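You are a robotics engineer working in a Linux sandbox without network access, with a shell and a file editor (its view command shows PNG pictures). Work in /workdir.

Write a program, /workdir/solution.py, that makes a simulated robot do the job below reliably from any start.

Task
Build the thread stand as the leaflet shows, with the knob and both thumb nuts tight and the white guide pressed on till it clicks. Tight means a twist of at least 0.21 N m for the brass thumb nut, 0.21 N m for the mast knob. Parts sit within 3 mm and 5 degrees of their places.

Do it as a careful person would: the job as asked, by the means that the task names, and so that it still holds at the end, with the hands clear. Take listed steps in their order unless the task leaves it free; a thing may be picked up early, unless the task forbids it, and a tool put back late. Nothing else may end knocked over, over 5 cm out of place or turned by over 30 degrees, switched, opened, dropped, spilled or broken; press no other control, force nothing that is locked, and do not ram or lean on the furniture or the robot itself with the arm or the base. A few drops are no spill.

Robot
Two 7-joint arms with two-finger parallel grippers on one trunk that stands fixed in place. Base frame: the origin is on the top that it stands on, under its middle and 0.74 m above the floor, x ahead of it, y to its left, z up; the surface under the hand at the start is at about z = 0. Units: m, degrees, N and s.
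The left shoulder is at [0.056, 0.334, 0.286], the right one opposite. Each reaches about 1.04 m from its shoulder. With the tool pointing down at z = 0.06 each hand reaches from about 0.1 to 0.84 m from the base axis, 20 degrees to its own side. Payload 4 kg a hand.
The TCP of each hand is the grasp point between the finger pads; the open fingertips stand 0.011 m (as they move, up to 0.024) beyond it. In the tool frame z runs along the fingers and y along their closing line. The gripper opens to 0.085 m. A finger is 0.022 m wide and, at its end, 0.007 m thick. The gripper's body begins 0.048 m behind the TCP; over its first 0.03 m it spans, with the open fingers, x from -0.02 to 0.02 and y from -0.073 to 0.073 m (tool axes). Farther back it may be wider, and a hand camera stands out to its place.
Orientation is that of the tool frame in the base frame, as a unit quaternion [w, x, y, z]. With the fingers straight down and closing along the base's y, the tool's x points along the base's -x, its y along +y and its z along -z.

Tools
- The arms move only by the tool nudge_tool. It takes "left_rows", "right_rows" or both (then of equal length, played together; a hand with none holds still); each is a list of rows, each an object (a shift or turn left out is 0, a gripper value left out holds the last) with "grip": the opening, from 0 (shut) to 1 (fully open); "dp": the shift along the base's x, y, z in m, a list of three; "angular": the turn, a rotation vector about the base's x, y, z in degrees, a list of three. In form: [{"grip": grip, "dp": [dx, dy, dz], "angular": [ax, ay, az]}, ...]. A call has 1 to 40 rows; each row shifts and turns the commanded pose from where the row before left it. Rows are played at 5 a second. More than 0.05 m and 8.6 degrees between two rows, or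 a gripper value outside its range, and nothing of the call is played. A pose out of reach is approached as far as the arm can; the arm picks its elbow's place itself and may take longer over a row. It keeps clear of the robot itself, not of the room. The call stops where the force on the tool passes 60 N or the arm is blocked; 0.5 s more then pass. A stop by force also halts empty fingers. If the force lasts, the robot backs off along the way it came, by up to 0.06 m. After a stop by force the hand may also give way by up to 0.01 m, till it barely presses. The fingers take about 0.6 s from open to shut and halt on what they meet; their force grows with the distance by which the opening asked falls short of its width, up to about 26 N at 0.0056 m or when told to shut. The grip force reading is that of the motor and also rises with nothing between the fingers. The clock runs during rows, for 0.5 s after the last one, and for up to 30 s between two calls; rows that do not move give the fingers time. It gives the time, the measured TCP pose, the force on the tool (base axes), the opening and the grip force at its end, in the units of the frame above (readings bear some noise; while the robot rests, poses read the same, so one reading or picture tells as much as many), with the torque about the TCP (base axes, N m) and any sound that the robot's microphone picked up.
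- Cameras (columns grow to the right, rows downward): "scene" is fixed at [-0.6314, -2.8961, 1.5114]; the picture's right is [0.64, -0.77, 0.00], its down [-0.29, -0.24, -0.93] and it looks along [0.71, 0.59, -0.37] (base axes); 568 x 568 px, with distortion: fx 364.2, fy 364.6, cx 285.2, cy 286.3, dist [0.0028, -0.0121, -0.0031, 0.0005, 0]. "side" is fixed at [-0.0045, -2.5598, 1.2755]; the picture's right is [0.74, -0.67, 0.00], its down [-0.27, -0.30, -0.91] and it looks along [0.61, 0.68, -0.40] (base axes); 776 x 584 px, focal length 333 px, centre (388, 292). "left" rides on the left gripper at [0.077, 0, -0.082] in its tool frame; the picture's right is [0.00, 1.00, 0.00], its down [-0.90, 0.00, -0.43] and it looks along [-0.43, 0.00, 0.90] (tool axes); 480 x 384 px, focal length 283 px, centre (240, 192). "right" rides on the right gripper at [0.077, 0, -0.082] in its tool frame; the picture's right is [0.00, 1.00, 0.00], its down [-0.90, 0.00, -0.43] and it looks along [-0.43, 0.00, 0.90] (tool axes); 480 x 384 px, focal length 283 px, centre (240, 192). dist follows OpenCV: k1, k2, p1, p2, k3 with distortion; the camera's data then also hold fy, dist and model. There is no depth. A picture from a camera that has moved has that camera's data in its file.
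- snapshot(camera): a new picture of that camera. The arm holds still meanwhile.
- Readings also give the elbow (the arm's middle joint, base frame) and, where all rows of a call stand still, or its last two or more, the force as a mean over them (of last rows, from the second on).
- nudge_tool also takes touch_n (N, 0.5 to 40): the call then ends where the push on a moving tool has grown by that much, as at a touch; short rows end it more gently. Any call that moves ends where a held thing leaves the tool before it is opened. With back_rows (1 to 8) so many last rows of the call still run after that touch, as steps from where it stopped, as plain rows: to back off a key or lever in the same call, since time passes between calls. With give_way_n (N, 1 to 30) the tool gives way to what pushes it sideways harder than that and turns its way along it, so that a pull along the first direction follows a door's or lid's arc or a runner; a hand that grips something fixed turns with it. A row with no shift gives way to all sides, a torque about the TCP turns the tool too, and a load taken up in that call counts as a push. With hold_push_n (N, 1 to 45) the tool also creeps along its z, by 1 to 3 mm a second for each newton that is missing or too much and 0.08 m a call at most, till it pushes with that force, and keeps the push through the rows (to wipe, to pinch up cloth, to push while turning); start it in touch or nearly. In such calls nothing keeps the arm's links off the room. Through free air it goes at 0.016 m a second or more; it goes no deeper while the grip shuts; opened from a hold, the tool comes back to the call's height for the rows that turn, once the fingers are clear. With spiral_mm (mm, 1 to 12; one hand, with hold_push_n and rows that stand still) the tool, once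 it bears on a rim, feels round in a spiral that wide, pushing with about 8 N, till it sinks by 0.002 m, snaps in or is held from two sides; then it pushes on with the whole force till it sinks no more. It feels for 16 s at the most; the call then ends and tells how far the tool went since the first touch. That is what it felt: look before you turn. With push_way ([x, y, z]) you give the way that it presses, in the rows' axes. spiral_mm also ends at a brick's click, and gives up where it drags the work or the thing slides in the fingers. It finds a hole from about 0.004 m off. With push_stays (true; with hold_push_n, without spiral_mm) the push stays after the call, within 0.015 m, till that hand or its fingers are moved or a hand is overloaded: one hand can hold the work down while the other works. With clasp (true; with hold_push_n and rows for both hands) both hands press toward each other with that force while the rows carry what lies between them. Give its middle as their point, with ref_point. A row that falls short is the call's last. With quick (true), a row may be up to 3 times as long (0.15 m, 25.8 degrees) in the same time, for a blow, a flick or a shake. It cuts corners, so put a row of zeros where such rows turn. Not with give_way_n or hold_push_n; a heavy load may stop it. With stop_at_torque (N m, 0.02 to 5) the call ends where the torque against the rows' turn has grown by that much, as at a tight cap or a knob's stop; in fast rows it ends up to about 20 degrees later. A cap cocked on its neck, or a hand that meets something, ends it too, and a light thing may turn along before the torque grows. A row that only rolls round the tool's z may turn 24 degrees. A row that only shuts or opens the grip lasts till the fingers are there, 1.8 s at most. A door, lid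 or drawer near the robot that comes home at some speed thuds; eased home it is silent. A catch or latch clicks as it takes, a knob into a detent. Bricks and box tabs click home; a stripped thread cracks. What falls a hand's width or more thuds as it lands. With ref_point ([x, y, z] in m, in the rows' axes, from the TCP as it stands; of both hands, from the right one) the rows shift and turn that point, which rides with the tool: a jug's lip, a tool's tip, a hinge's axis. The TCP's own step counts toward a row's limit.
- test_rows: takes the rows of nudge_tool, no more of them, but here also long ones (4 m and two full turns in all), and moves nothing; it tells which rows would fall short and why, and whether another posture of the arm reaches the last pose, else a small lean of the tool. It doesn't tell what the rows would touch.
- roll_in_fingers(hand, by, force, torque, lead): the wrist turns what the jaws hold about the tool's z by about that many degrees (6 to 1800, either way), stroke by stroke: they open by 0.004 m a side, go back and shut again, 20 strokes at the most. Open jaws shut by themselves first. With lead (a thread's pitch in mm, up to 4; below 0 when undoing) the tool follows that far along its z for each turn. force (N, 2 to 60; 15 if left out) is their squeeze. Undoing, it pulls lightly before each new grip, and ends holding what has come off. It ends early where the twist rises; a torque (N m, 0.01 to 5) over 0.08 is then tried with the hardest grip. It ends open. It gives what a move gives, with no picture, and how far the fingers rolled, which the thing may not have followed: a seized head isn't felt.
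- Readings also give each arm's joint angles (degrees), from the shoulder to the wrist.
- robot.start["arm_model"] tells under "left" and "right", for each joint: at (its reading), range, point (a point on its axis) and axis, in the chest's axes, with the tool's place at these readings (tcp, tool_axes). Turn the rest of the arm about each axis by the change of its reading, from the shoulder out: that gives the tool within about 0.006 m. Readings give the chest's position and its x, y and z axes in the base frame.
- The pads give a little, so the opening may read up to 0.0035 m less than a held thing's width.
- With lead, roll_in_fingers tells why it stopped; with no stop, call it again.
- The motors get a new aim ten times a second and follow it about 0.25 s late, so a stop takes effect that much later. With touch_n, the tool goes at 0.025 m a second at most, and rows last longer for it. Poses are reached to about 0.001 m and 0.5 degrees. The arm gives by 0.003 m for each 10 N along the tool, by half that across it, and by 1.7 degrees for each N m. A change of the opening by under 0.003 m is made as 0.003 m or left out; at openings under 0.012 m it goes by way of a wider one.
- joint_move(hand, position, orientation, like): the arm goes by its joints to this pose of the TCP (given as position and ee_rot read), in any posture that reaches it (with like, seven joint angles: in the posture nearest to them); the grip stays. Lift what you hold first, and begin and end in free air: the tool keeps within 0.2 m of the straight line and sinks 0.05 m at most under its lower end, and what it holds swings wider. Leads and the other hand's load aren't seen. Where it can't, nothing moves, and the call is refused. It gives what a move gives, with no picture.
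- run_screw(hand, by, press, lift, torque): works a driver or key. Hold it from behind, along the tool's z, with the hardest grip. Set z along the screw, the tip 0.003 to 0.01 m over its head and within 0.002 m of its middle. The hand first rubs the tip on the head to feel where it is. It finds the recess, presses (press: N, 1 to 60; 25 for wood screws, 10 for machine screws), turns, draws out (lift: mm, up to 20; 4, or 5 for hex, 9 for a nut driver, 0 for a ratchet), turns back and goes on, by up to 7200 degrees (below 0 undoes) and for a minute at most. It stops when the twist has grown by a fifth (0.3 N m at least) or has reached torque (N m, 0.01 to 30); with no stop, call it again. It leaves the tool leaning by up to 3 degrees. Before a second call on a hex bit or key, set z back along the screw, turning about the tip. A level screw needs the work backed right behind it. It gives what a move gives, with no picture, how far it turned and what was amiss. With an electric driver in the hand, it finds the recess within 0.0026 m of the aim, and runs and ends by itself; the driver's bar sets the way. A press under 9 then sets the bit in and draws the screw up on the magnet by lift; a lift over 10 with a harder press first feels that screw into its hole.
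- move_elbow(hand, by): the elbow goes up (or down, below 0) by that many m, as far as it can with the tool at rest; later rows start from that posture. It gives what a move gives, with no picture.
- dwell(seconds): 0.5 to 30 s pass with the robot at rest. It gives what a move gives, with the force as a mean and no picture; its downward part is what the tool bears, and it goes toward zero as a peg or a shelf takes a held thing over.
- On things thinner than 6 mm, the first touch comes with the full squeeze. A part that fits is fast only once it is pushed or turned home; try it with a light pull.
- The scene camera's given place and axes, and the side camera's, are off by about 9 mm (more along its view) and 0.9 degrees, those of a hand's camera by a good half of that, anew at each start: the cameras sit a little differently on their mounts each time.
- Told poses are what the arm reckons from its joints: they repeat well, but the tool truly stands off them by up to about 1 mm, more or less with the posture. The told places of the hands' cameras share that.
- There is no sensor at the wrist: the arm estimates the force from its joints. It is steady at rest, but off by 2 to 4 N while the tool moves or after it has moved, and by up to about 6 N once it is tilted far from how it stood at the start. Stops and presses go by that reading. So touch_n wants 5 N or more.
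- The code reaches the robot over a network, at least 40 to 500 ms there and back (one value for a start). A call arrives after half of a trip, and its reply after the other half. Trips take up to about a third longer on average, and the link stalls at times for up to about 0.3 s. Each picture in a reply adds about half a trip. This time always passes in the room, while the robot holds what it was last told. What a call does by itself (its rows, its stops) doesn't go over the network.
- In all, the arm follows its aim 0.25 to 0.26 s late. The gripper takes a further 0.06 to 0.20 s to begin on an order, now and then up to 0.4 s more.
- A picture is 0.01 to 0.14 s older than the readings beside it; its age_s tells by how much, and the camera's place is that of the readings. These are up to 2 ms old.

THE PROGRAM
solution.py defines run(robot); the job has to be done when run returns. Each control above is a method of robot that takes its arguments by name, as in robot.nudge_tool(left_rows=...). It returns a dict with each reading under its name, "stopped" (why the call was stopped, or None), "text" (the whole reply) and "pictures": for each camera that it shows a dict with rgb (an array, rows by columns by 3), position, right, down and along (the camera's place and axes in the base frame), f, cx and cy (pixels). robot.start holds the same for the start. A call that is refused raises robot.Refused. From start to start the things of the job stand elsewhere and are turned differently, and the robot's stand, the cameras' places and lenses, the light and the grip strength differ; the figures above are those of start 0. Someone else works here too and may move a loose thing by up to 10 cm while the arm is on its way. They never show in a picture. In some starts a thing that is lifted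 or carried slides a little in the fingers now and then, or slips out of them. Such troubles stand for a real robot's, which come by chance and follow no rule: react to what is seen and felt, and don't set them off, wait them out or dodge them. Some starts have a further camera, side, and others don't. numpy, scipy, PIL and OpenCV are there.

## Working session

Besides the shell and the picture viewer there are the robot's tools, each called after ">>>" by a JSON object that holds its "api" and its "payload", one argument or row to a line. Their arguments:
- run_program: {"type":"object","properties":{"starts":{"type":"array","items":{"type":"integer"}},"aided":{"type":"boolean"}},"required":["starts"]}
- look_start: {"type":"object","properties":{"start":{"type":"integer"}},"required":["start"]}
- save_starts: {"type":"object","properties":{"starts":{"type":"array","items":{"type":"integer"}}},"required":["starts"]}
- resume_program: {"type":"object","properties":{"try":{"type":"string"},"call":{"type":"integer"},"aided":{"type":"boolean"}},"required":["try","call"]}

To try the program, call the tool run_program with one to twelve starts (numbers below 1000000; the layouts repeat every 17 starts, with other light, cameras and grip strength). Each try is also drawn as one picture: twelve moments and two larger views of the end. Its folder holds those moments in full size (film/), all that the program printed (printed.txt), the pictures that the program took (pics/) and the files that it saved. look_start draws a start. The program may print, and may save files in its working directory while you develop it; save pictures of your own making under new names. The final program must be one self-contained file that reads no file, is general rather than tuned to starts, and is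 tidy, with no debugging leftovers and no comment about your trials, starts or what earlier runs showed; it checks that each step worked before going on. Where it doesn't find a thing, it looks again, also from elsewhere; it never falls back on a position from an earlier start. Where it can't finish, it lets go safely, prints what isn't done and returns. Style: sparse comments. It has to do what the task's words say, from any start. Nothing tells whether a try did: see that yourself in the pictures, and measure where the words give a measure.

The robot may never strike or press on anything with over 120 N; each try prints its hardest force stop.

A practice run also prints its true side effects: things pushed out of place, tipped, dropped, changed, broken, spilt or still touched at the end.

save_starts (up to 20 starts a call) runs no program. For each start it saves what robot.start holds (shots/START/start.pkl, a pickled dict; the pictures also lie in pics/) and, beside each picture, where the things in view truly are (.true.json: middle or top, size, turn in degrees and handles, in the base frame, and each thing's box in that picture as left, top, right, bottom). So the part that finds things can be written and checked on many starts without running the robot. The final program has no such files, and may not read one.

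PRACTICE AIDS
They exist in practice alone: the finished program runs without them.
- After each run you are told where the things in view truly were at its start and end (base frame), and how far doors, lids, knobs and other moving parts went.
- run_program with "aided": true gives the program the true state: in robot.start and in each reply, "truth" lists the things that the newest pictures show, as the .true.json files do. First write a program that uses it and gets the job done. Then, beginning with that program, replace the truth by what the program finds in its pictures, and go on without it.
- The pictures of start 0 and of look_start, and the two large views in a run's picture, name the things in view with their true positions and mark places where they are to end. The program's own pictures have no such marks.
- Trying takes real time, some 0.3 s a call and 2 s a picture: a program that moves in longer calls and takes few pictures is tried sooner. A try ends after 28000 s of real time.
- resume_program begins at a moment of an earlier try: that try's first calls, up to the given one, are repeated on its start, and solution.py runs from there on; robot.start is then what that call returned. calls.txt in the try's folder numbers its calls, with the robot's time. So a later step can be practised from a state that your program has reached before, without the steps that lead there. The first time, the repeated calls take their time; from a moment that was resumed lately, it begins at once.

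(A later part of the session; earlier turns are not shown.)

```bash
cd /workdir && cat build.sh && wc -l src/*.py && cat src/a_head.py src/b_shapes.py src/c_parts.py
```

```text
cd /workdir; cat src/[a-y]_*.py > core.py; if [ -n "$1" ]; then cat core.py "$@" > solution.py; else cp core.py solution.py; fi
  100 src/a_head.py
  152 src/b_shapes.py
   91 src/c_parts.py
  177 src/d_view.py
  114 src/e_arm.py
  161 src/f_bench.py
   95 src/g_space.py
  141 src/h_plan.py
   92 src/i_scout.py
 1123 total
"""Builds the thread stand: finds each part with the hand cameras, fits it, and checks it."""
import copy
import functools
import itertools

import cv2
import numpy as np
from scipy.spatial import ConvexHull
from scipy.spatial.transform import Rotation

MM = 1e-3
EX, EY, EZ = np.eye(3)
DOWN = np.diag([1.0, -1, -1])


class Trouble(Exception):
    """A step went wrong; it may be tried again."""


# ---------------------------------------------------------------- geometry

def norm(v):
    return np.sqrt((np.asarray(v) ** 2).sum(-1))


def unit(v):
    return np.asarray(v) / (norm(v)[..., None] + 1e-12)


def turn(axis, degrees):
    return cv2.Rodrigues(unit(axis) * np.radians(degrees))[0]


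def rotation_vector(R):
    return Rotation.from_matrix(R).as_rotvec(degrees=True)


def bearing(v):
    return np.degrees(np.arctan2(v[1], v[0]))


def angle(a, b):
    return np.degrees(np.arccos(np.clip(unit(a) @ unit(b), -1, 1)))


def wrap(degrees, period=360):
    return (degrees + period / 2) % period - period / 2


def swing(a, b):
    """The least rotation that takes direction a to direction b."""
    axis = np.cross(a, b)
    if norm(axis) < 1e-9:
        axis = np.cross(a, EX if abs(a[0]) < 0.9 else EY)
    return turn(axis, angle(a, b))


def grid(*ticks):
    return np.stack(np.meshgrid(*ticks, indexing='ij'), -1).reshape(-1, len(ticks))


class Pose:
    def __init__(self, p=(0, 0, 0), R=np.eye(3)):
        self.p, self.R = np.array(p, float), np.array(R, float)

    def __mul__(self, other):
        return Pose(self.p + self.R @ other.p, self.R @ other.R)

    def __call__(self, points):
        return np.asarray(points) @ self.R.T + self.p

    @property
    def z(self):
        return self.R[:, 2]

    def inv(self):
        return Pose(-self.R.T @ self.p, self.R.T)

    def local(self, points):
        return (np.asarray(points) - self.p) @ self.R

    def shifted(self, d):
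        return Pose(self.p + d, self.R)

    def up(self, dz):
        return self.shifted(dz * EZ)

    def turned(self, R, about):
        return Pose(about + R @ (self.p - about), R @ self.R)

    def degrees_to(self, other):
        return np.degrees(np.arccos(np.clip(((self.R * other.R).sum() - 1) / 2, -1, 1)))

    def toward(self, other, share):
        w = rotation_vector(other.R @ self.R.T)
        return Pose(self.p + share * (other.p - self.p), turn(w, share * norm(w)) @ self.R)


def at(x, y, z, yaw=0):
    return Pose(np.array([x, y, z]) * MM, turn(EZ, yaw))


# ---------------------------------------------------------------- shapes (sizes in mm)

class Turned:
    """A solid of revolution; its profile (r, z) runs from the bottom outward, up and inward."""

    def __init__(self, profile, at=(0, 0, 0)):
        self.at = np.array(at) * MM
        self.profile = V = np.array(profile, float) * MM
        step = np.roll(V, -1, 0) - V
        self.normals = unit(np.c_[step[:, 1], -step[:, 0]])
        self.z0 = V[:, 1].min() - MM
        cells = np.round((V - [0, self.z0]) * 5000).astype(np.int32)
        self.grid = np.zeros(cells.max(0)[::-1] + 6, np.uint8)
        cv2.fillPoly(self.grid, [cells], 1)
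        self.grid = cv2.erode(self.grid, np.ones((3, 3), np.uint8))

    def inside(self, P):
        P = P - self.at
        col = (np.hypot(P[..., 0], P[..., 1]) * 5000 + 0.5).astype(int)
        row = ((P[..., 2] - self.z0) * 5000 + 0.5).astype(int)
        return self.grid[row.clip(0, len(self.grid) - 1), col.clip(0, self.grid.shape[1] - 1)] > 0

    def edges(self, eye, spacing):
        """Points, tangents and the normals of the faces on either side, for rims and limbs."""
        eye = eye - self.at
        out = []
        for k, (r, z) in enumerate(self.profile):
            before, after = self.normals[k - 1], self.normals[k]
            if r > 0:
                t = np.linspace(0, 2 * np.pi, max(12, int(2 * np.pi * r / spacing)), endpoint=False)
                e = np.c_[np.cos(t), np.sin(t), 0 * t]
                out.append((r * e + z * EZ, e[:, [1, 0, 2]] * [-1, 1, 0],
                            before[0] * e + before[1] * EZ, after[0] * e + after[1] * EZ))
            r2, z2 = self.profile[(k + 1) % len(self.profile)]
            count = int(np.hypot(r2 - r, z2 - z) / spacing)
            if after[0] < 0.05 or not count:
                continue
            cosine = (after[0] * r + after[1] * (z - eye[2])) / (after[0] * np.hypot(*eye[:2]) + 1e-9)
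            for side in (-1, 1) if abs(cosine) < 1 else ():
                t = np.arctan2(eye[1], eye[0]) + side * np.arccos(cosine)
                e = np.array([np.cos(t), np.sin(t), 0])
                a, b = r * e + z * EZ, r2 * e + z2 * EZ
                P = a + (np.arange(count)[:, None] + 0.5) / count * (b - a)
                n, lean = after[0] * e + after[1] * EZ, 0.01 * unit(eye - P)
                out.append((P, np.tile(unit(b - a), (count, 1)), n + lean, n - lean))
        P, T, A, B = map(np.vstack, zip(*out))
        return P + self.at, T, A, B

    def surface(self, spacing):
        out = []
        for a, b, n in zip(self.profile, np.roll(self.profile, -1, 0), self.normals):
            count = max(1, int(round(norm(b - a) / spacing)))
            for r, z in a + np.arange(count)[:, None] / count * (b - a) if max(a[0], b[0]) > 0 else ():
                t = np.linspace(0, 2 * np.pi, max(1, int(np.ceil(2 * np.pi * r / spacing))), endpoint=False)
                out.append(np.c_[r * np.cos(t), r * np.sin(t), z + 0 * t])
        return np.vstack(out) + self.at


class Block:
    """A box from z0 to z1 with edges of radius soft; hole is the half width and depth of a square one."""

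    def __init__(self, half_x, half_y, z0, z1, hole=(0, 0), at=(0, 0), soft=0.3):
        self.mid = np.array([*at, (z0 + z1) / 2]) * MM
        self.half = np.array([half_x, half_y, (z1 - z0) / 2]) * MM
        self.hole, self.soft = np.array(hole) * MM, soft * MM

    def inside(self, P):
        Q = P - self.mid
        hollow = (abs(Q[..., :2]) < self.hole[0]).all(-1) & (Q[..., 2] > self.half[2] - self.hole[1])
        return (norm(np.maximum(abs(Q) - self.half + self.soft, 0)) < self.soft - 0.2 * MM) & ~hollow

    def edges(self, eye, spacing):
        axes, lines = np.eye(3), []
        for k, s, t in itertools.product(range(3), (-1, 1), (-1, 1)):
            a, b = s * axes[k - 1], t * axes[k - 2]
            core = (a + b) * (self.half - self.soft)
            sight = eye - self.mid - core
            out = unit(a + b if (sight @ a) * (sight @ b) > 0 else abs(sight @ b) * a + abs(sight @ a) * b)
            lines.append((core + self.soft * out, axes[k], self.half[k] - 2 * self.soft, a, b))
        for a, b in ((EX, EY), (EY, EX), (-EX, EY), (-EY, EX)) if self.hole[0] else ():
            lines.append((a * self.hole[0] + self.half[2] * EZ, b, self.hole[0], EZ, -a))
        counts = [max(1, int(2 * line[2] / spacing)) for line in lines]
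        mid, T, half, A, B = (np.repeat(column, counts, 0) for column in zip(*lines))
        along = np.concatenate([(2 * np.arange(n) + 1) / n - 1 for n in counts]) * half
        return self.mid + mid + along[:, None] * T, T, A, B

    def surface(self, spacing):
        Q = grid(*[np.linspace(-1, 1, 1 + int(np.ceil(2 * h / spacing))) for h in self.half])
        return self.mid + Q[abs(Q).max(1) > 0.999] * self.half


class Boxes:
    """Boxes given as x0, x1, y0, y1, z0, z1 and, perhaps, the radius of their edges along z."""

    def __init__(self, boxes):
        spans = np.array([box[:6] for box in boxes]).reshape(-1, 3, 2) * MM
        self.round = np.array([sum(box[6:]) for box in boxes]) * MM
        self.mid, half = spans.mean(2), np.ptp(spans, axis=2) / 2
        self.corners = self.mid[:, None] + grid((-1, 1), (-1, 1), (-1, 1)) * half[:, None]
        self.core = half - self.round[:, None] * [1, 1, 0]

    def gaps(self, P):
        x, y, z = np.maximum(abs(P.T[:, :, None] - self.mid.T[:, None]) - self.core.T[:, None], 0)
        return np.sqrt((np.maximum(np.sqrt(x * x + y * y) - self.round, 0) ** 2 + z * z).min(1))


class Shape:
    def __init__(self, *solids, spacing=3):
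        self.solids = solids
        skins = [s.surface(spacing * MM) for s in solids]
        self.skin = np.vstack(skins)
        self.spans = np.array([(P.min(0), P.max(0)) for P in skins])
        self.hull = self.skin[ConvexHull(self.skin).vertices]
        self.height = self.skin[:, 2].max()
        self.middle = (self.skin.min(0) + self.skin.max(0)) / 2
        self.radius = norm(self.skin - self.middle).max()
        self.bounds = Boxes([np.c_[self.skin.min(0), self.skin.max(0)].ravel() / MM])

    def inside(self, P):
        return np.any([s.inside(P) for s in self.solids], 0)

    def hides(self, P, eye):
        """Which of the points lie behind this shape as seen from eye."""
        way = unit(eye - P) + 1e-9
        ends = (self.spans[:, :, None] - P) / way
        firsts, lasts = ends.min(1).max(2).clip(0.8 * MM), np.minimum(ends.max(1).min(2), norm(eye - P))
        hidden = np.zeros(len(P), bool)
        for k in np.nonzero((firsts < lasts).any(1))[0]:
            hit = firsts[k] < lasts[k]
            steps = firsts[k, hit, None] + (lasts - firsts)[k, hit, None] * (np.arange(16) / 16) ** 1.6
            hidden[hit] |= self.solids[k].inside(P[hit, None] + steps[..., None] * way[hit, None]).any(1)
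        return hidden

    def outline(self, eye, spacing):
        """The edges seen from eye: points, tangents, and outward normals (zero on inner creases)."""
        P, T, A, B = map(np.vstack, zip(*[s.edges(eye, spacing) for s in self.solids]))
        front_a, front_b = ((eye - P) * A).sum(1) > 0, ((eye - P) * B).sum(1) > 0
        rim = front_a != front_b
        keep = (rim | (front_a & front_b & ((A * B).sum(1) < 0.75))) & (P[:, 2] > -MM)
        P, T, N = P[keep], T[keep], (unit(A + B) * rim[:, None])[keep]
        seen = ~self.hides(P, eye)
        return P[seen], T[seen], N[seen]


def rod(r, z0, z1, at=(0, 0, 0)):
    return Turned([(0, z0), (r, z0), (r, z1), (0, z1)], at)


def ring(inner, outer, z0, z1, at=(0, 0, 0)):
    return Turned([(inner, z0), (outer, z0), (outer, z1), (inner, z1)], at)


# ---------------------------------------------------------------- the kit

class Kind:
    """A kind of part; the pads may close on it at the heights in holds.

    tint bounds log(red / green), log(blue / green) and log(green), all against the board's wood.
    rests are the tilts at which it lies still, rights_from those from which it rocks upright.
    turns is its symmetry (0: round)."""

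    def __init__(self, name, shape, tint=None, holds=(), rests=(0,), rights_from=(), turns=0, screwed=False):
        self.name, self.shape, self.turns, self.rests, self.screwed = name, shape, turns, rests, screwed
        self.tint, self.holds, self.width = np.array(tint), np.array(holds) * MM, np.ptp(shape.skin[:, 1])
        self.rights_from = rights_from
        self.leans = (14, 35) if shape.radius < 0.02 else (14,)

    def attitudes(self, tilt):
        yaws = np.arange(0, 360, 15) if tilt % 180 else np.arange(0, 360 / self.turns, 15) if self.turns else [0]
        return [turn(EZ, yaw) @ turn(EY, tilt) for yaw in yaws[::3 if tilt in self.leans else 1]]


class Thing:
    def __init__(self, kind, pose=None):
        self.kind, self.shape, self.pose = kind, kind.shape, pose
        self.views, self.score = [], 0
        self.seat = None

    @property
    def middle(self):
        return self.pose(self.shape.middle)


def grey(darkest, brightest):
    return (-0.25, -0.04), (0.12, 0.42), (darkest, brightest)


ANY = (-5, 5)
GREEN = (-0.7, -0.15), (-0.02, 0.32), ANY
CONE = Shape(Turned([(19, 0), (29, 0), (29, 5.5), (28.6, 5.6), (20.2, 99), (11, 100.5), (11, 112), (7.5, 112), (7.5, 90)]))
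GUIDE = Kind('china guide', Shape(Turned([(4.4, 0), (8.2, 0), (9, 0.8), (9, 12), (5.7, 15), (5.7, 17), (9, 19.5),
                                          (9, 22), (7, 24), (0, 24), (0, 12), (3, 12), (3, 1.4)])),
             grey(-0.3, 5), [11], (0, 90, 180))
DISC = Kind('tension disc', Shape(Turned([(4, 0), (15, 0.9), (15, 3.5), (4, 4.4)])), grey(-1, 5), [2.5])
SPRING = Kind('tension spring', Shape(ring(4.5, 6.8, 0, 18)), grey(-5, -0.5), [13, 9], (0, 90))
NUT = Kind('brass thumb nut', Shape(Turned([(2.7, 0), (7, 0), (7, 4), (13.6, 4), (13.6, 14), (2.7, 14)])),
           ((-0.22, 0.25), (-1.1, -0.19), ANY), [10], (0, 90, 180), [22], screwed=True)
PAD = Kind('cork pad', Shape(ring(4.4, 29, 0, 9.6)), ((0.055, 0.17), (-0.26, -0.07), ANY), [6], rights_from=[20])
HOLDER = Kind('cone holder', Shape(Turned([(4.2, 0), (18.3, 0), (14.3, 40), (10.4, 41), (10.4, 54), (4.2, 54)])),
              ((-0.25, 0.05), (0.03, 0.45), (-5, -0.7)), [49, 28], (0, 96, 180))
PURPLE = Kind('purple yarn cone', CONE, ((0, 0.45), (0.65, 1.3), ANY), [66, 80], (0, 95))
ORANGE = Kind('orange yarn cone', CONE, ((0.35, 0.85), (-1.4, -0.5), ANY), [66, 80], (0, 95))
GREEN_MAST = Kind('green mast', Shape(Block(5, 5, 0, 20), Block(9, 9, 20, 130, hole=(5.6, 20))),
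                  GREEN, [110], (0, 90), turns=4)
SILVER_MAST = Kind('silver mast', Shape(Block(5, 5, 0, 20), Block(9, 9, 20, 120), Block(5, 5, 120, 128), rod(2.5, 128, 138)),
                   ((-0.25, 0.06), (-0.03, 0.42), (-0.9, 5)), [104], (0, 90), turns=4)
GUIDE_ARM = Kind('guide arm', Shape(Block(57, 11, 0, 10, hole=(5.7, 11)), *[ring(4.5, 11, 1, 9, (x, 0, 0)) for x in (-66, 66)]),
                 GREEN, [6], turns=2)
KNOB = Kind('mast knob', Shape(Turned([(2.5, 0), (7.7, 0), (7.7, 11), (13.7, 11), (13.7, 22.5), (12.2, 24), (0, 24),
                                       (0, 10), (2.5, 10)])),
            ((0.4, 1.6), (0.15, 0.6), ANY), [19], (0, 62, 90, 180), [12], screwed=True)

BOARD_TOP = 9 * MM
PLATE = Block(105, 75, -9, 13, soft=2)
POSTS = [solid for x in (-66, 66) for solid in
         (rod(9, 13, 23.8, (x, -52, 0)), rod(3, 23.8, 59, (x, -52, 0)), rod(4, 13, 89, (x, 32, 0)))]
POSTS += [rod(7, 13, 24, (0, -52, 0)), rod(3, 24, 35, (0, -52, 0)), Block(13, 13, 13, 37, (5.5, 20), (0, 32))]
BASE = Kind('base', Shape(PLATE, *POSTS, spacing=4))
BARE_PLATE = Shape(PLATE, spacing=20)
LEAFLET = Kind('leaflet', Shape(*[Block(214, half, z0, z1, at=(0, y)) for y, half, z0, z1 in
                                  ((0, 155, -8, 1), (-10, 125, -40, -8), (-22, 90, -85, -40), (-37, 55, -140, -85))], spacing=10))
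RACK = Kind('rack', Shape(*[Block(14, 14, 0, 21, at=(x, -110)) for x in (-345, 345)],
                          *[Block(4, 22, 0, 8, at=(x, -122)) for x in (-35, 35)],
                          *[rod(3, 0, 16, (s * x, -32, 0)) for s in (-1, 1) for x in (155, 217, 275)]))
STOOLS = Kind('stools', Shape(*[Block(90, 100, -9, 110, at=(x, 415)) for x in (-650, 375)], spacing=10))

# Where the board holds the parts that come racked, from the middle of the base.
RACKED = [(DISC, at(s * x, -32, 10)) for s in (-1, 1) for x in (155, 217)]
RACKED += [(SPRING, at(x, -32, 10)) for x in (-275, 275)]
RACKED += [(GREEN_MAST, at(-345, -110, 1)), (SILVER_MAST, at(345, -110, 1)), (GUIDE_ARM, at(0, -122, 8))]
LOOSE = [PURPLE, ORANGE, KNOB, HOLDER, HOLDER, NUT, NUT, PAD, PAD, GUIDE]

# The leaflet's steps: the part, its place on the base, and the height (mm) of the post or socket that it goes on.
SIDES = (-66, 66)
STEPS = [(GUIDE, at(0, -52, 24), 35)]
STEPS += [(DISC, at(x, -52, z), 59) for x in SIDES for z in (24, 28.4)]
STEPS += [(kind, at(x, -52, z), 59) for kind, z in ((SPRING, 32.8), (NUT, 50.8)) for x in SIDES]
STEPS += [(kind, at(x, 32, z), 89) for kind, z in ((PAD, 13), (HOLDER, 22.6)) for x in SIDES]
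STEPS += [(PURPLE, at(-66, 32, 22.6), 89), (ORANGE, at(66, 32, 22.6), 89)]
STEPS += [(GREEN_MAST, at(0, 32, 17), 37), (SILVER_MAST, at(0, 32, 127), 147)]
STEPS += [(GUIDE_ARM, at(0, 32, 247), 265), (KNOB, at(0, 32, 257), 265)]
```

```bash
cd /workdir && cat src/d_view.py src/e_arm.py
```

```text
# ---------------------------------------------------------------- pictures

def sample(image, uv):
    flat = uv.reshape(len(uv), -1, 2).astype(np.float32)
    values = cv2.remap(image, flat, None, cv2.INTER_CUBIC, borderMode=cv2.BORDER_REPLICATE)
    return values.reshape(uv.shape[:-1] + image.shape[2:])


def robust_step(J, r, weight, scale, offset, sigma):
    """One Gauss-Newton step under a Cauchy loss and a Gaussian prior."""
    x = np.zeros(len(sigma))
    for _ in range(6):
        Jw = J.T * weight / (1 + ((r - J @ x) / scale) ** 2)
        x = np.linalg.solve(Jw @ J + np.diag(sigma ** -2.0), Jw @ r - offset / sigma ** 2)
    return x


class View:
    def __init__(self, picture, arm):
        self.arm, self.tool, self.width = arm, arm.pose, arm.width
        self.rgb, self.f = np.asarray(picture['rgb']), picture['f']
        self.centre = np.array([picture['cx'], picture['cy']]) - 0.5
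        U, _, V = np.linalg.svd(np.column_stack([picture[k] for k in ('right', 'down', 'along')]))
        self.told = Pose(picture['position'], U @ V)
        self.image = cv2.GaussianBlur(16 * np.sqrt(self.rgb.astype(np.float32) + 8), (0, 0), 0.7)
        gx, gy = (cv2.Scharr(self.image, -1, *d, scale=1 / 32) for d in ((1, 0), (0, 1)))
        xx, yy, xy = (gx * gx).sum(2), (gy * gy).sum(2), (gx * gy).sum(2)
        self.grain = np.sqrt(np.percentile(xx + yy, 40))
        self.lie = np.dstack([xx - yy, 2 * xy]) / (xx + yy + (2.5 * self.grain) ** 2)[..., None]
        logs = np.log(cv2.GaussianBlur(self.rgb.astype(np.float32), (0, 0), 0.9) + 4)
        self.colour = logs - logs[..., 1:2] * np.float32([1, 0, 1])
        self.colour = self.colour[..., [0, 2, 1]]
        self.remount()
        self.mask_fingers()

    def project(self, P):
        q = self.camera.local(P)
        return self.f * q[..., :2] / q[..., 2:].clip(0.01) + self.centre

    def ray(self, uv):
        d = (np.asarray(uv) - self.centre) / self.f
        return unit(np.concatenate([d, np.ones_like(d[..., :1])], -1)) @ self.camera.R.T

    def at_height(self, uv, z):
        d, eye = self.ray(uv), self.camera.p
        return eye + d * (z - eye[2]) / d[..., 2:].clip(max=-0.05)

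    def remount(self):
        self.camera = self.told * self.arm.mount

    def mask_fingers(self):
        self.free = np.zeros(self.rgb.shape[:2], np.uint8)
        self.free[3:-3, 3:-3] = 1
        for corners in Boxes(fingers(self.width, self.width)).corners:
            hull = cv2.convexHull(np.round(self.project(self.tool(corners))).astype(np.int32))
            cv2.fillConvexPoly(self.free, hull, 0)
        self.free = cv2.erode(self.free, np.ones((5, 5), np.uint8))

    def pick(self, image, uv):
        pixel = np.round(uv).astype(int)
        return image[pixel[..., 1].clip(0, image.shape[0] - 1), pixel[..., 0].clip(0, image.shape[1] - 1)]

    def sees(self, P, others=()):
        seen = self.pick(self.free, self.project(P)) > 0
        if seen.any() and others:
            eye = self.camera.p
            middles = np.array([thing.middle for thing in others]) - eye
            misses = (middles ** 2).sum(1) - ((unit(P[seen] - eye) @ middles.T) ** 2).max(0)
            for thing, miss in zip(others, misses):
                if miss < thing.shape.radius ** 2:
                    seen &= ~thing.shape.hides(thing.pose.local(P), thing.pose.local(eye))
        return seen

    def hull(self, shape, pose):
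        return cv2.convexHull(self.project(pose(shape.hull)).astype(np.float32))[:, 0]

    def outline(self, shape, pose, others=(), held=False):
        """The visible edges: their points, pixels and image normals, and the share that is in sight."""
        eye = self.camera.p
        spacing = max(2 * norm(eye - pose(shape.middle)) / self.f, shape.radius / 30)
        P, T, N = shape.outline(pose.local(eye), spacing)
        P, T = pose(P), T @ pose.R.T
        seen = (abs(self.project(P) - self.centre) < self.centre - 3).all(1) if held else self.sees(P, others)
        if shape is BARE_PLATE:
            seen &= N.any(1)
        P, T = P[seen], T[seen]
        uv = self.project(P)
        return P, uv, unit(self.project(P + 1e-4 * T) - uv)[:, ::-1] * [1, -1], seen.sum() / max(1, len(seen))

    def agreement(self, uv, n):
        """How well the picture's edges lie along these: 1 at best, about 0 by chance."""
        twice = np.c_[n[:, 0] ** 2 - n[:, 1] ** 2, 2 * n[:, 0] * n[:, 1]]
        return (self.pick(self.lie, uv) * twice).sum(-1).mean(-1)

    def slide(self, shape, pose, others, span, held=False):
        """The best agreement as the outline slides by up to span times its size, and that shift."""
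        _, uv, n, _ = self.outline(shape, pose, others, held)
        if len(uv) < 8:
            return 0, np.zeros(2)
        reach = min(16, round(span * self.size(shape, pose.p)))
        shifts = grid(*[np.arange(-reach, reach + 1, 1 + reach // 7)] * 2)
        few = slice(None, None, 1 + len(uv) // 120)
        scores = self.agreement(uv[few] + shifts[:, None], n[few])
        return scores.max(), shifts[scores.argmax()]

    def tinted(self, kind, colour):
        low, high = (kind.tint.T + self.arm.wood).astype(np.float32)
        return (np.minimum(colour - low, high - colour) / np.float32([0.04, 0.04, 0.2]) + 0.5).clip(0, 1).min(-1)

    def size(self, shape, point):
        return self.f * shape.radius / norm(point - self.camera.p)

    def spots(self, kind, leaflet):
        """The pixels round which the picture has most of this kind's colour."""
        print_free = cv2.fillConvexPoly(self.free.copy(), np.round(self.hull(leaflet.shape, leaflet.pose)).astype(np.int32), 0)
        size = self.size(kind.shape, self.at_height(self.centre, 0.02)) / 2
        tint = cv2.resize(self.tinted(kind, self.colour) * print_free, None, fx=0.5, fy=0.5, interpolation=cv2.INTER_AREA)
        peak = cv2.GaussianBlur(tint, (0, 0), 0.4 * size) - 0.8 * cv2.GaussianBlur(tint, (0, 0), size)
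        rows, cols = np.nonzero((peak >= cv2.dilate(peak, np.ones((int(size) | 1,) * 2))) & (peak > 0.09))
        return 2 * np.c_[cols, rows][np.argsort(-peak[rows, cols])] + 0.5

    def cover(self, kind, pose, slide=0):
        """How well the kind's colour fills its silhouette and ends there, at the best shift (in its own sizes)."""
        hull = self.hull(kind.shape, pose)
        hull = np.vstack([hull, hull[:1]])
        arc = np.r_[0, np.cumsum(norm(np.diff(hull, axis=0)))]
        rim = np.column_stack([np.interp(np.arange(24) / 24 * arc[-1], arc, c) for c in hull.T])
        out = unit(np.roll(rim, -1, 0) - np.roll(rim, 1, 0))[:, ::-1] * [1, -1]
        breadth = ((rim - rim.mean(0)) * out).sum(1).min()
        rings = rim + out * breadth * np.array([-0.55, -0.2, 0.25])[:, None, None]
        ticks = np.linspace(-1, 1, 9 if slide else 1) * slide * self.size(kind.shape, pose.p)
        shifts = grid(ticks, ticks)
        uv = rings + shifts[:, None, None]
        free = self.pick(self.free, uv)
        tint = (self.tinted(kind, self.pick(self.colour, uv)) * free).sum(2) / free.sum(2).clip(12)
        scores = tint @ [0.5, 0.5, -0.8] - 1e-4 * norm(shifts)
        return scores.max(), shifts[scores.argmax()]

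    def offsets(self, uv, n, reach, mix):
        """How far along each normal the nearest strong edge lies, and how much it counts."""
        s = np.arange(-reach - 1, reach + 1.01, 0.5)
        line, side = uv[:, None] + s[:, None] * n[:, None], n[:, None, ::-1] * [1, -1]
        profile = sum(sample(self.image, line + k * side) for k in (-1, 0, 1)) @ mix / 3
        slope = norm(profile[:, 2:] - profile[:, :-2])
        before, here, after = slope[:, :-2], slope[:, 1:-1], slope[:, 2:]
        merit = np.sqrt(here) * ((here >= before) & (here > after)) * np.exp(-0.5 * (s[2:-2] / reach) ** 2)
        best = np.arange(len(uv)), merit.argmax(1)
        a, b, c = before[best], here[best], after[best]
        offset = s[2:-2][best[1]] + (0.25 * (a - c) / (a - 2 * b + c - 1e-6)).clip(-0.5, 0.5)
        return offset, (merit[best] > 0) * b ** 2 / (b ** 2 + (3 * self.grain) ** 2)

    def match(self, shape, pose, reach, others=(), held=False):
        """Edge points, the pixels that each moves per metre, their offsets and their weights."""
        P, uv, n, _ = self.outline(shape, pose, others, held)
        if len(P) < 8:
            return np.zeros((0, 3)), np.zeros((0, 3)), np.zeros(0), np.zeros(0)
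        mix = np.array([[1], [-1], [0]]) if shape is BARE_PLATE else np.eye(3)
        offset, weight = self.offsets(uv, n, reach, mix)
        q = self.camera.local(P)
        gain = np.c_[n, -(n * q[:, :2]).sum(1) / q[:, 2]] * self.f / q[:, 2:]
        return P, gain @ self.camera.R.T, offset, weight * min(8, 300 / len(P))


def fit(shape, seed, views, shift, tilt, frame=np.eye(3), reaches=(3, 2, 1.5), others=(), held=False, start=None):
    """Fits a pose to the edges; shift (mm) and tilt (degrees) tell how far it may leave seed along frame's axes."""
    sigma = np.r_[np.broadcast_to(shift, 3) * MM, np.radians(np.broadcast_to(tilt, 3))] + 1e-7
    pose = start or seed
    for reach in reaches:
        centre = pose(shape.middle)
        P, gain, r, weight = map(np.concatenate, zip(*[v.match(shape, pose, reach, others, held) for v in views]))
        J = np.c_[gain @ frame, np.cross(P - centre, gain) @ frame]
        offset = np.r_[(centre - seed(shape.middle)) @ frame, np.radians(rotation_vector(pose.R @ seed.R.T)) @ frame]
        x = robust_step(J, r, weight, reach / 3, offset, sigma)
        pose = pose.turned(cv2.Rodrigues(frame @ x[3:])[0], centre).shifted(frame @ x[:3])
    return pose


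# ---------------------------------------------------------------- the arms

UPPER_ARM, FOREARM, HAND = 0.4208, 0.3143, 0.3095
LIMITS = np.array([(-160, 160), (-50, 118), (14, 143), (-165, 165), (8, 114), (-166, 166)])
FULL_OPENING = 0.085
LENS = Pose((0.077, 0, -0.082), turn(EY, -25.5) @ turn(EZ, 90))
HAND_BODY = [(-22, 22, -38, 38, -80, -48), (-41, 41, -41, 41, -110, -80, 36), (-46, 46, -46, 46, -350, -110, 44),
             (55, 100, -16, 16, -112, -74), (30, 80, -47, 47, -168, -112, 15), (-60, -30, -18, 18, -122, -84)]


def fingertip(width):
    """How far the fingertips stand beyond the TCP."""
    return np.sqrt(0.0575 ** 2 - (width / 2 - 0.0055) ** 2) - 0.033


def fingers(width, opening):
    """Boxes (mm) round the fingers as they go between width and opening."""
    tip, back, a, b = fingertip(width) / MM, fingertip(opening) / MM, width / 2 / MM, opening / 2 / MM
    one = [(-11, 11, a, b + 7.5, back - 38, tip), (-9, 9, a, b + 14, back - 38, tip - 9),
           (-15, 15, a, b + 34, back - 54, tip - 36), (-20, 20, a / 2, b / 3 + 60, -80, tip - 54)]
    return one + [(x0, x1, -y1, -y0, z0, z1) for x0, x1, y0, y1, z0, z1 in one]


class Arm:
    def __init__(self, robot, hand):
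        self.robot, self.hand = robot, hand
        points = np.array(robot.start['arm_model'][hand]['point']) + robot.start['chest position']
        self.shoulder = np.r_[points[0, :2], points[1, 2]]
        self.side = 1 if hand == 'left' else -1
        self.mount = Pose()
        self.wood = np.zeros(3)
        self.read(robot.start)
        self.aim = self.pose

    def read(self, reply):
        w, x, y, z = reply[self.hand + '_ee_rot']
        self.pose = Pose(reply[self.hand + '_position'], Rotation.from_quat([x, y, z, w]).as_matrix())
        self.width = reply[self.hand + '_gripper_width']
        self.force = np.array(reply[self.hand + '_force'])
        self.joints = np.array(reply[self.hand + '_joint angles'])
        self.reply = reply
        return reply

    def posture(self, pose):
        """The elbow-up angles that come nearest to pose: swing, lean, elbow and the wrist's three."""
        wrist = pose.p - HAND * pose.z - self.shoulder
        d = np.clip(norm(wrist), 0.15, UPPER_ARM + FOREARM - 1e-4)
        elbow = np.degrees(np.arccos((d * d - UPPER_ARM ** 2 - FOREARM ** 2) / (2 * UPPER_ARM * FOREARM)))
        rise = np.degrees(np.arccos((UPPER_ARM ** 2 + d * d - FOREARM ** 2) / (2 * UPPER_ARM * d)))
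        lean = angle(wrist, EZ) - rise
        M = (turn(EZ, bearing(wrist)) @ turn(EY, lean + elbow)).T @ pose.R
        return np.array([bearing(wrist), lean, elbow, bearing(M[:, 2]), angle(M[:, 2], EZ),
                         bearing([M[2, 0], -M[2, 1]])])

    def reaches(self, pose):
        q = self.posture(pose)
        return bool(((q > LIMITS[:, 0]) & (q < LIMITS[:, 1])).all())

    def frames(self, q):
        """The tool's pose, the elbow and the wrist in posture q."""
        upper = turn(EZ, q[0]) @ turn(EY, q[1])
        lower = upper @ turn(EY, q[2])
        R = lower @ turn(EZ, q[3]) @ turn(EY, q[4]) @ turn(EZ, q[5] + 180)
        elbow = self.shoulder + UPPER_ARM * upper[:, 2]
        wrist = elbow + FOREARM * lower[:, 2]
        return Pose(wrist + HAND * R[:, 2], R), elbow, wrist

    def present_posture(self):
        q = self.posture(self.aim)
        q[5] += 360 * round((self.side * self.joints[6] - q[5]) / 360)
        return q

    def play(self, poses, opening=None, **options):
        """Leads the commanded pose through poses, one row each; tells why it stopped, if it did."""
        for first in range(0, len(poses), 40):
            rows, last = [], self.aim
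            for pose in poses[first:first + 40]:
                rows.append({'dp': (pose.p - last.p).tolist(), 'angular': rotation_vector(pose.R @ last.R.T).tolist()})
                last = pose
            if opening is not None:
                rows[0]['grip'] = float(min(1, opening / FULL_OPENING))
            stopped = self.read(self.robot.nudge_tool(**{self.hand + '_rows': rows}, **options))['stopped']
            self.aim = self.pose if stopped or 'hold_push_n' in options else last
            if stopped:
                return stopped

    def line(self, goal, step=0.04, degrees=8, **options):
        count = int(max(norm(goal.p - self.aim.p) / step, self.aim.degrees_to(goal) / degrees)) + 1
        return self.play([self.aim.toward(goal, (k + 1) / count) for k in range(count)], **options)

    def grip(self, opening):
        self.play([self.aim], opening)

    def arrived(self):
        return norm(self.pose.p - self.aim.p) < 4 * MM and self.pose.degrees_to(self.aim) < 2

    def swing_to(self, goal):
        """Goes to goal by the joints, into the elbow-up posture."""
        q = self.posture(goal)
        like = [-self.side * q[0], q[1], 0, q[2], self.side * q[3], q[4], self.side * q[5]]
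        x, y, z, w = Rotation.from_matrix(goal.R).as_quat().tolist()
        try:
            self.read(self.robot.joint_move(hand=self.hand, position=goal.p.tolist(), orientation=[w, x, y, z],
                                            like=[float(a) for a in like]))
        except self.robot.Refused:
            return False
        self.aim = self.pose if self.reply['stopped'] else goal
        return not self.reply['stopped']

    def look(self):
        self.shot = self.robot.snapshot(camera=self.hand)
        return View(self.shot['pictures'][self.hand], self)
```

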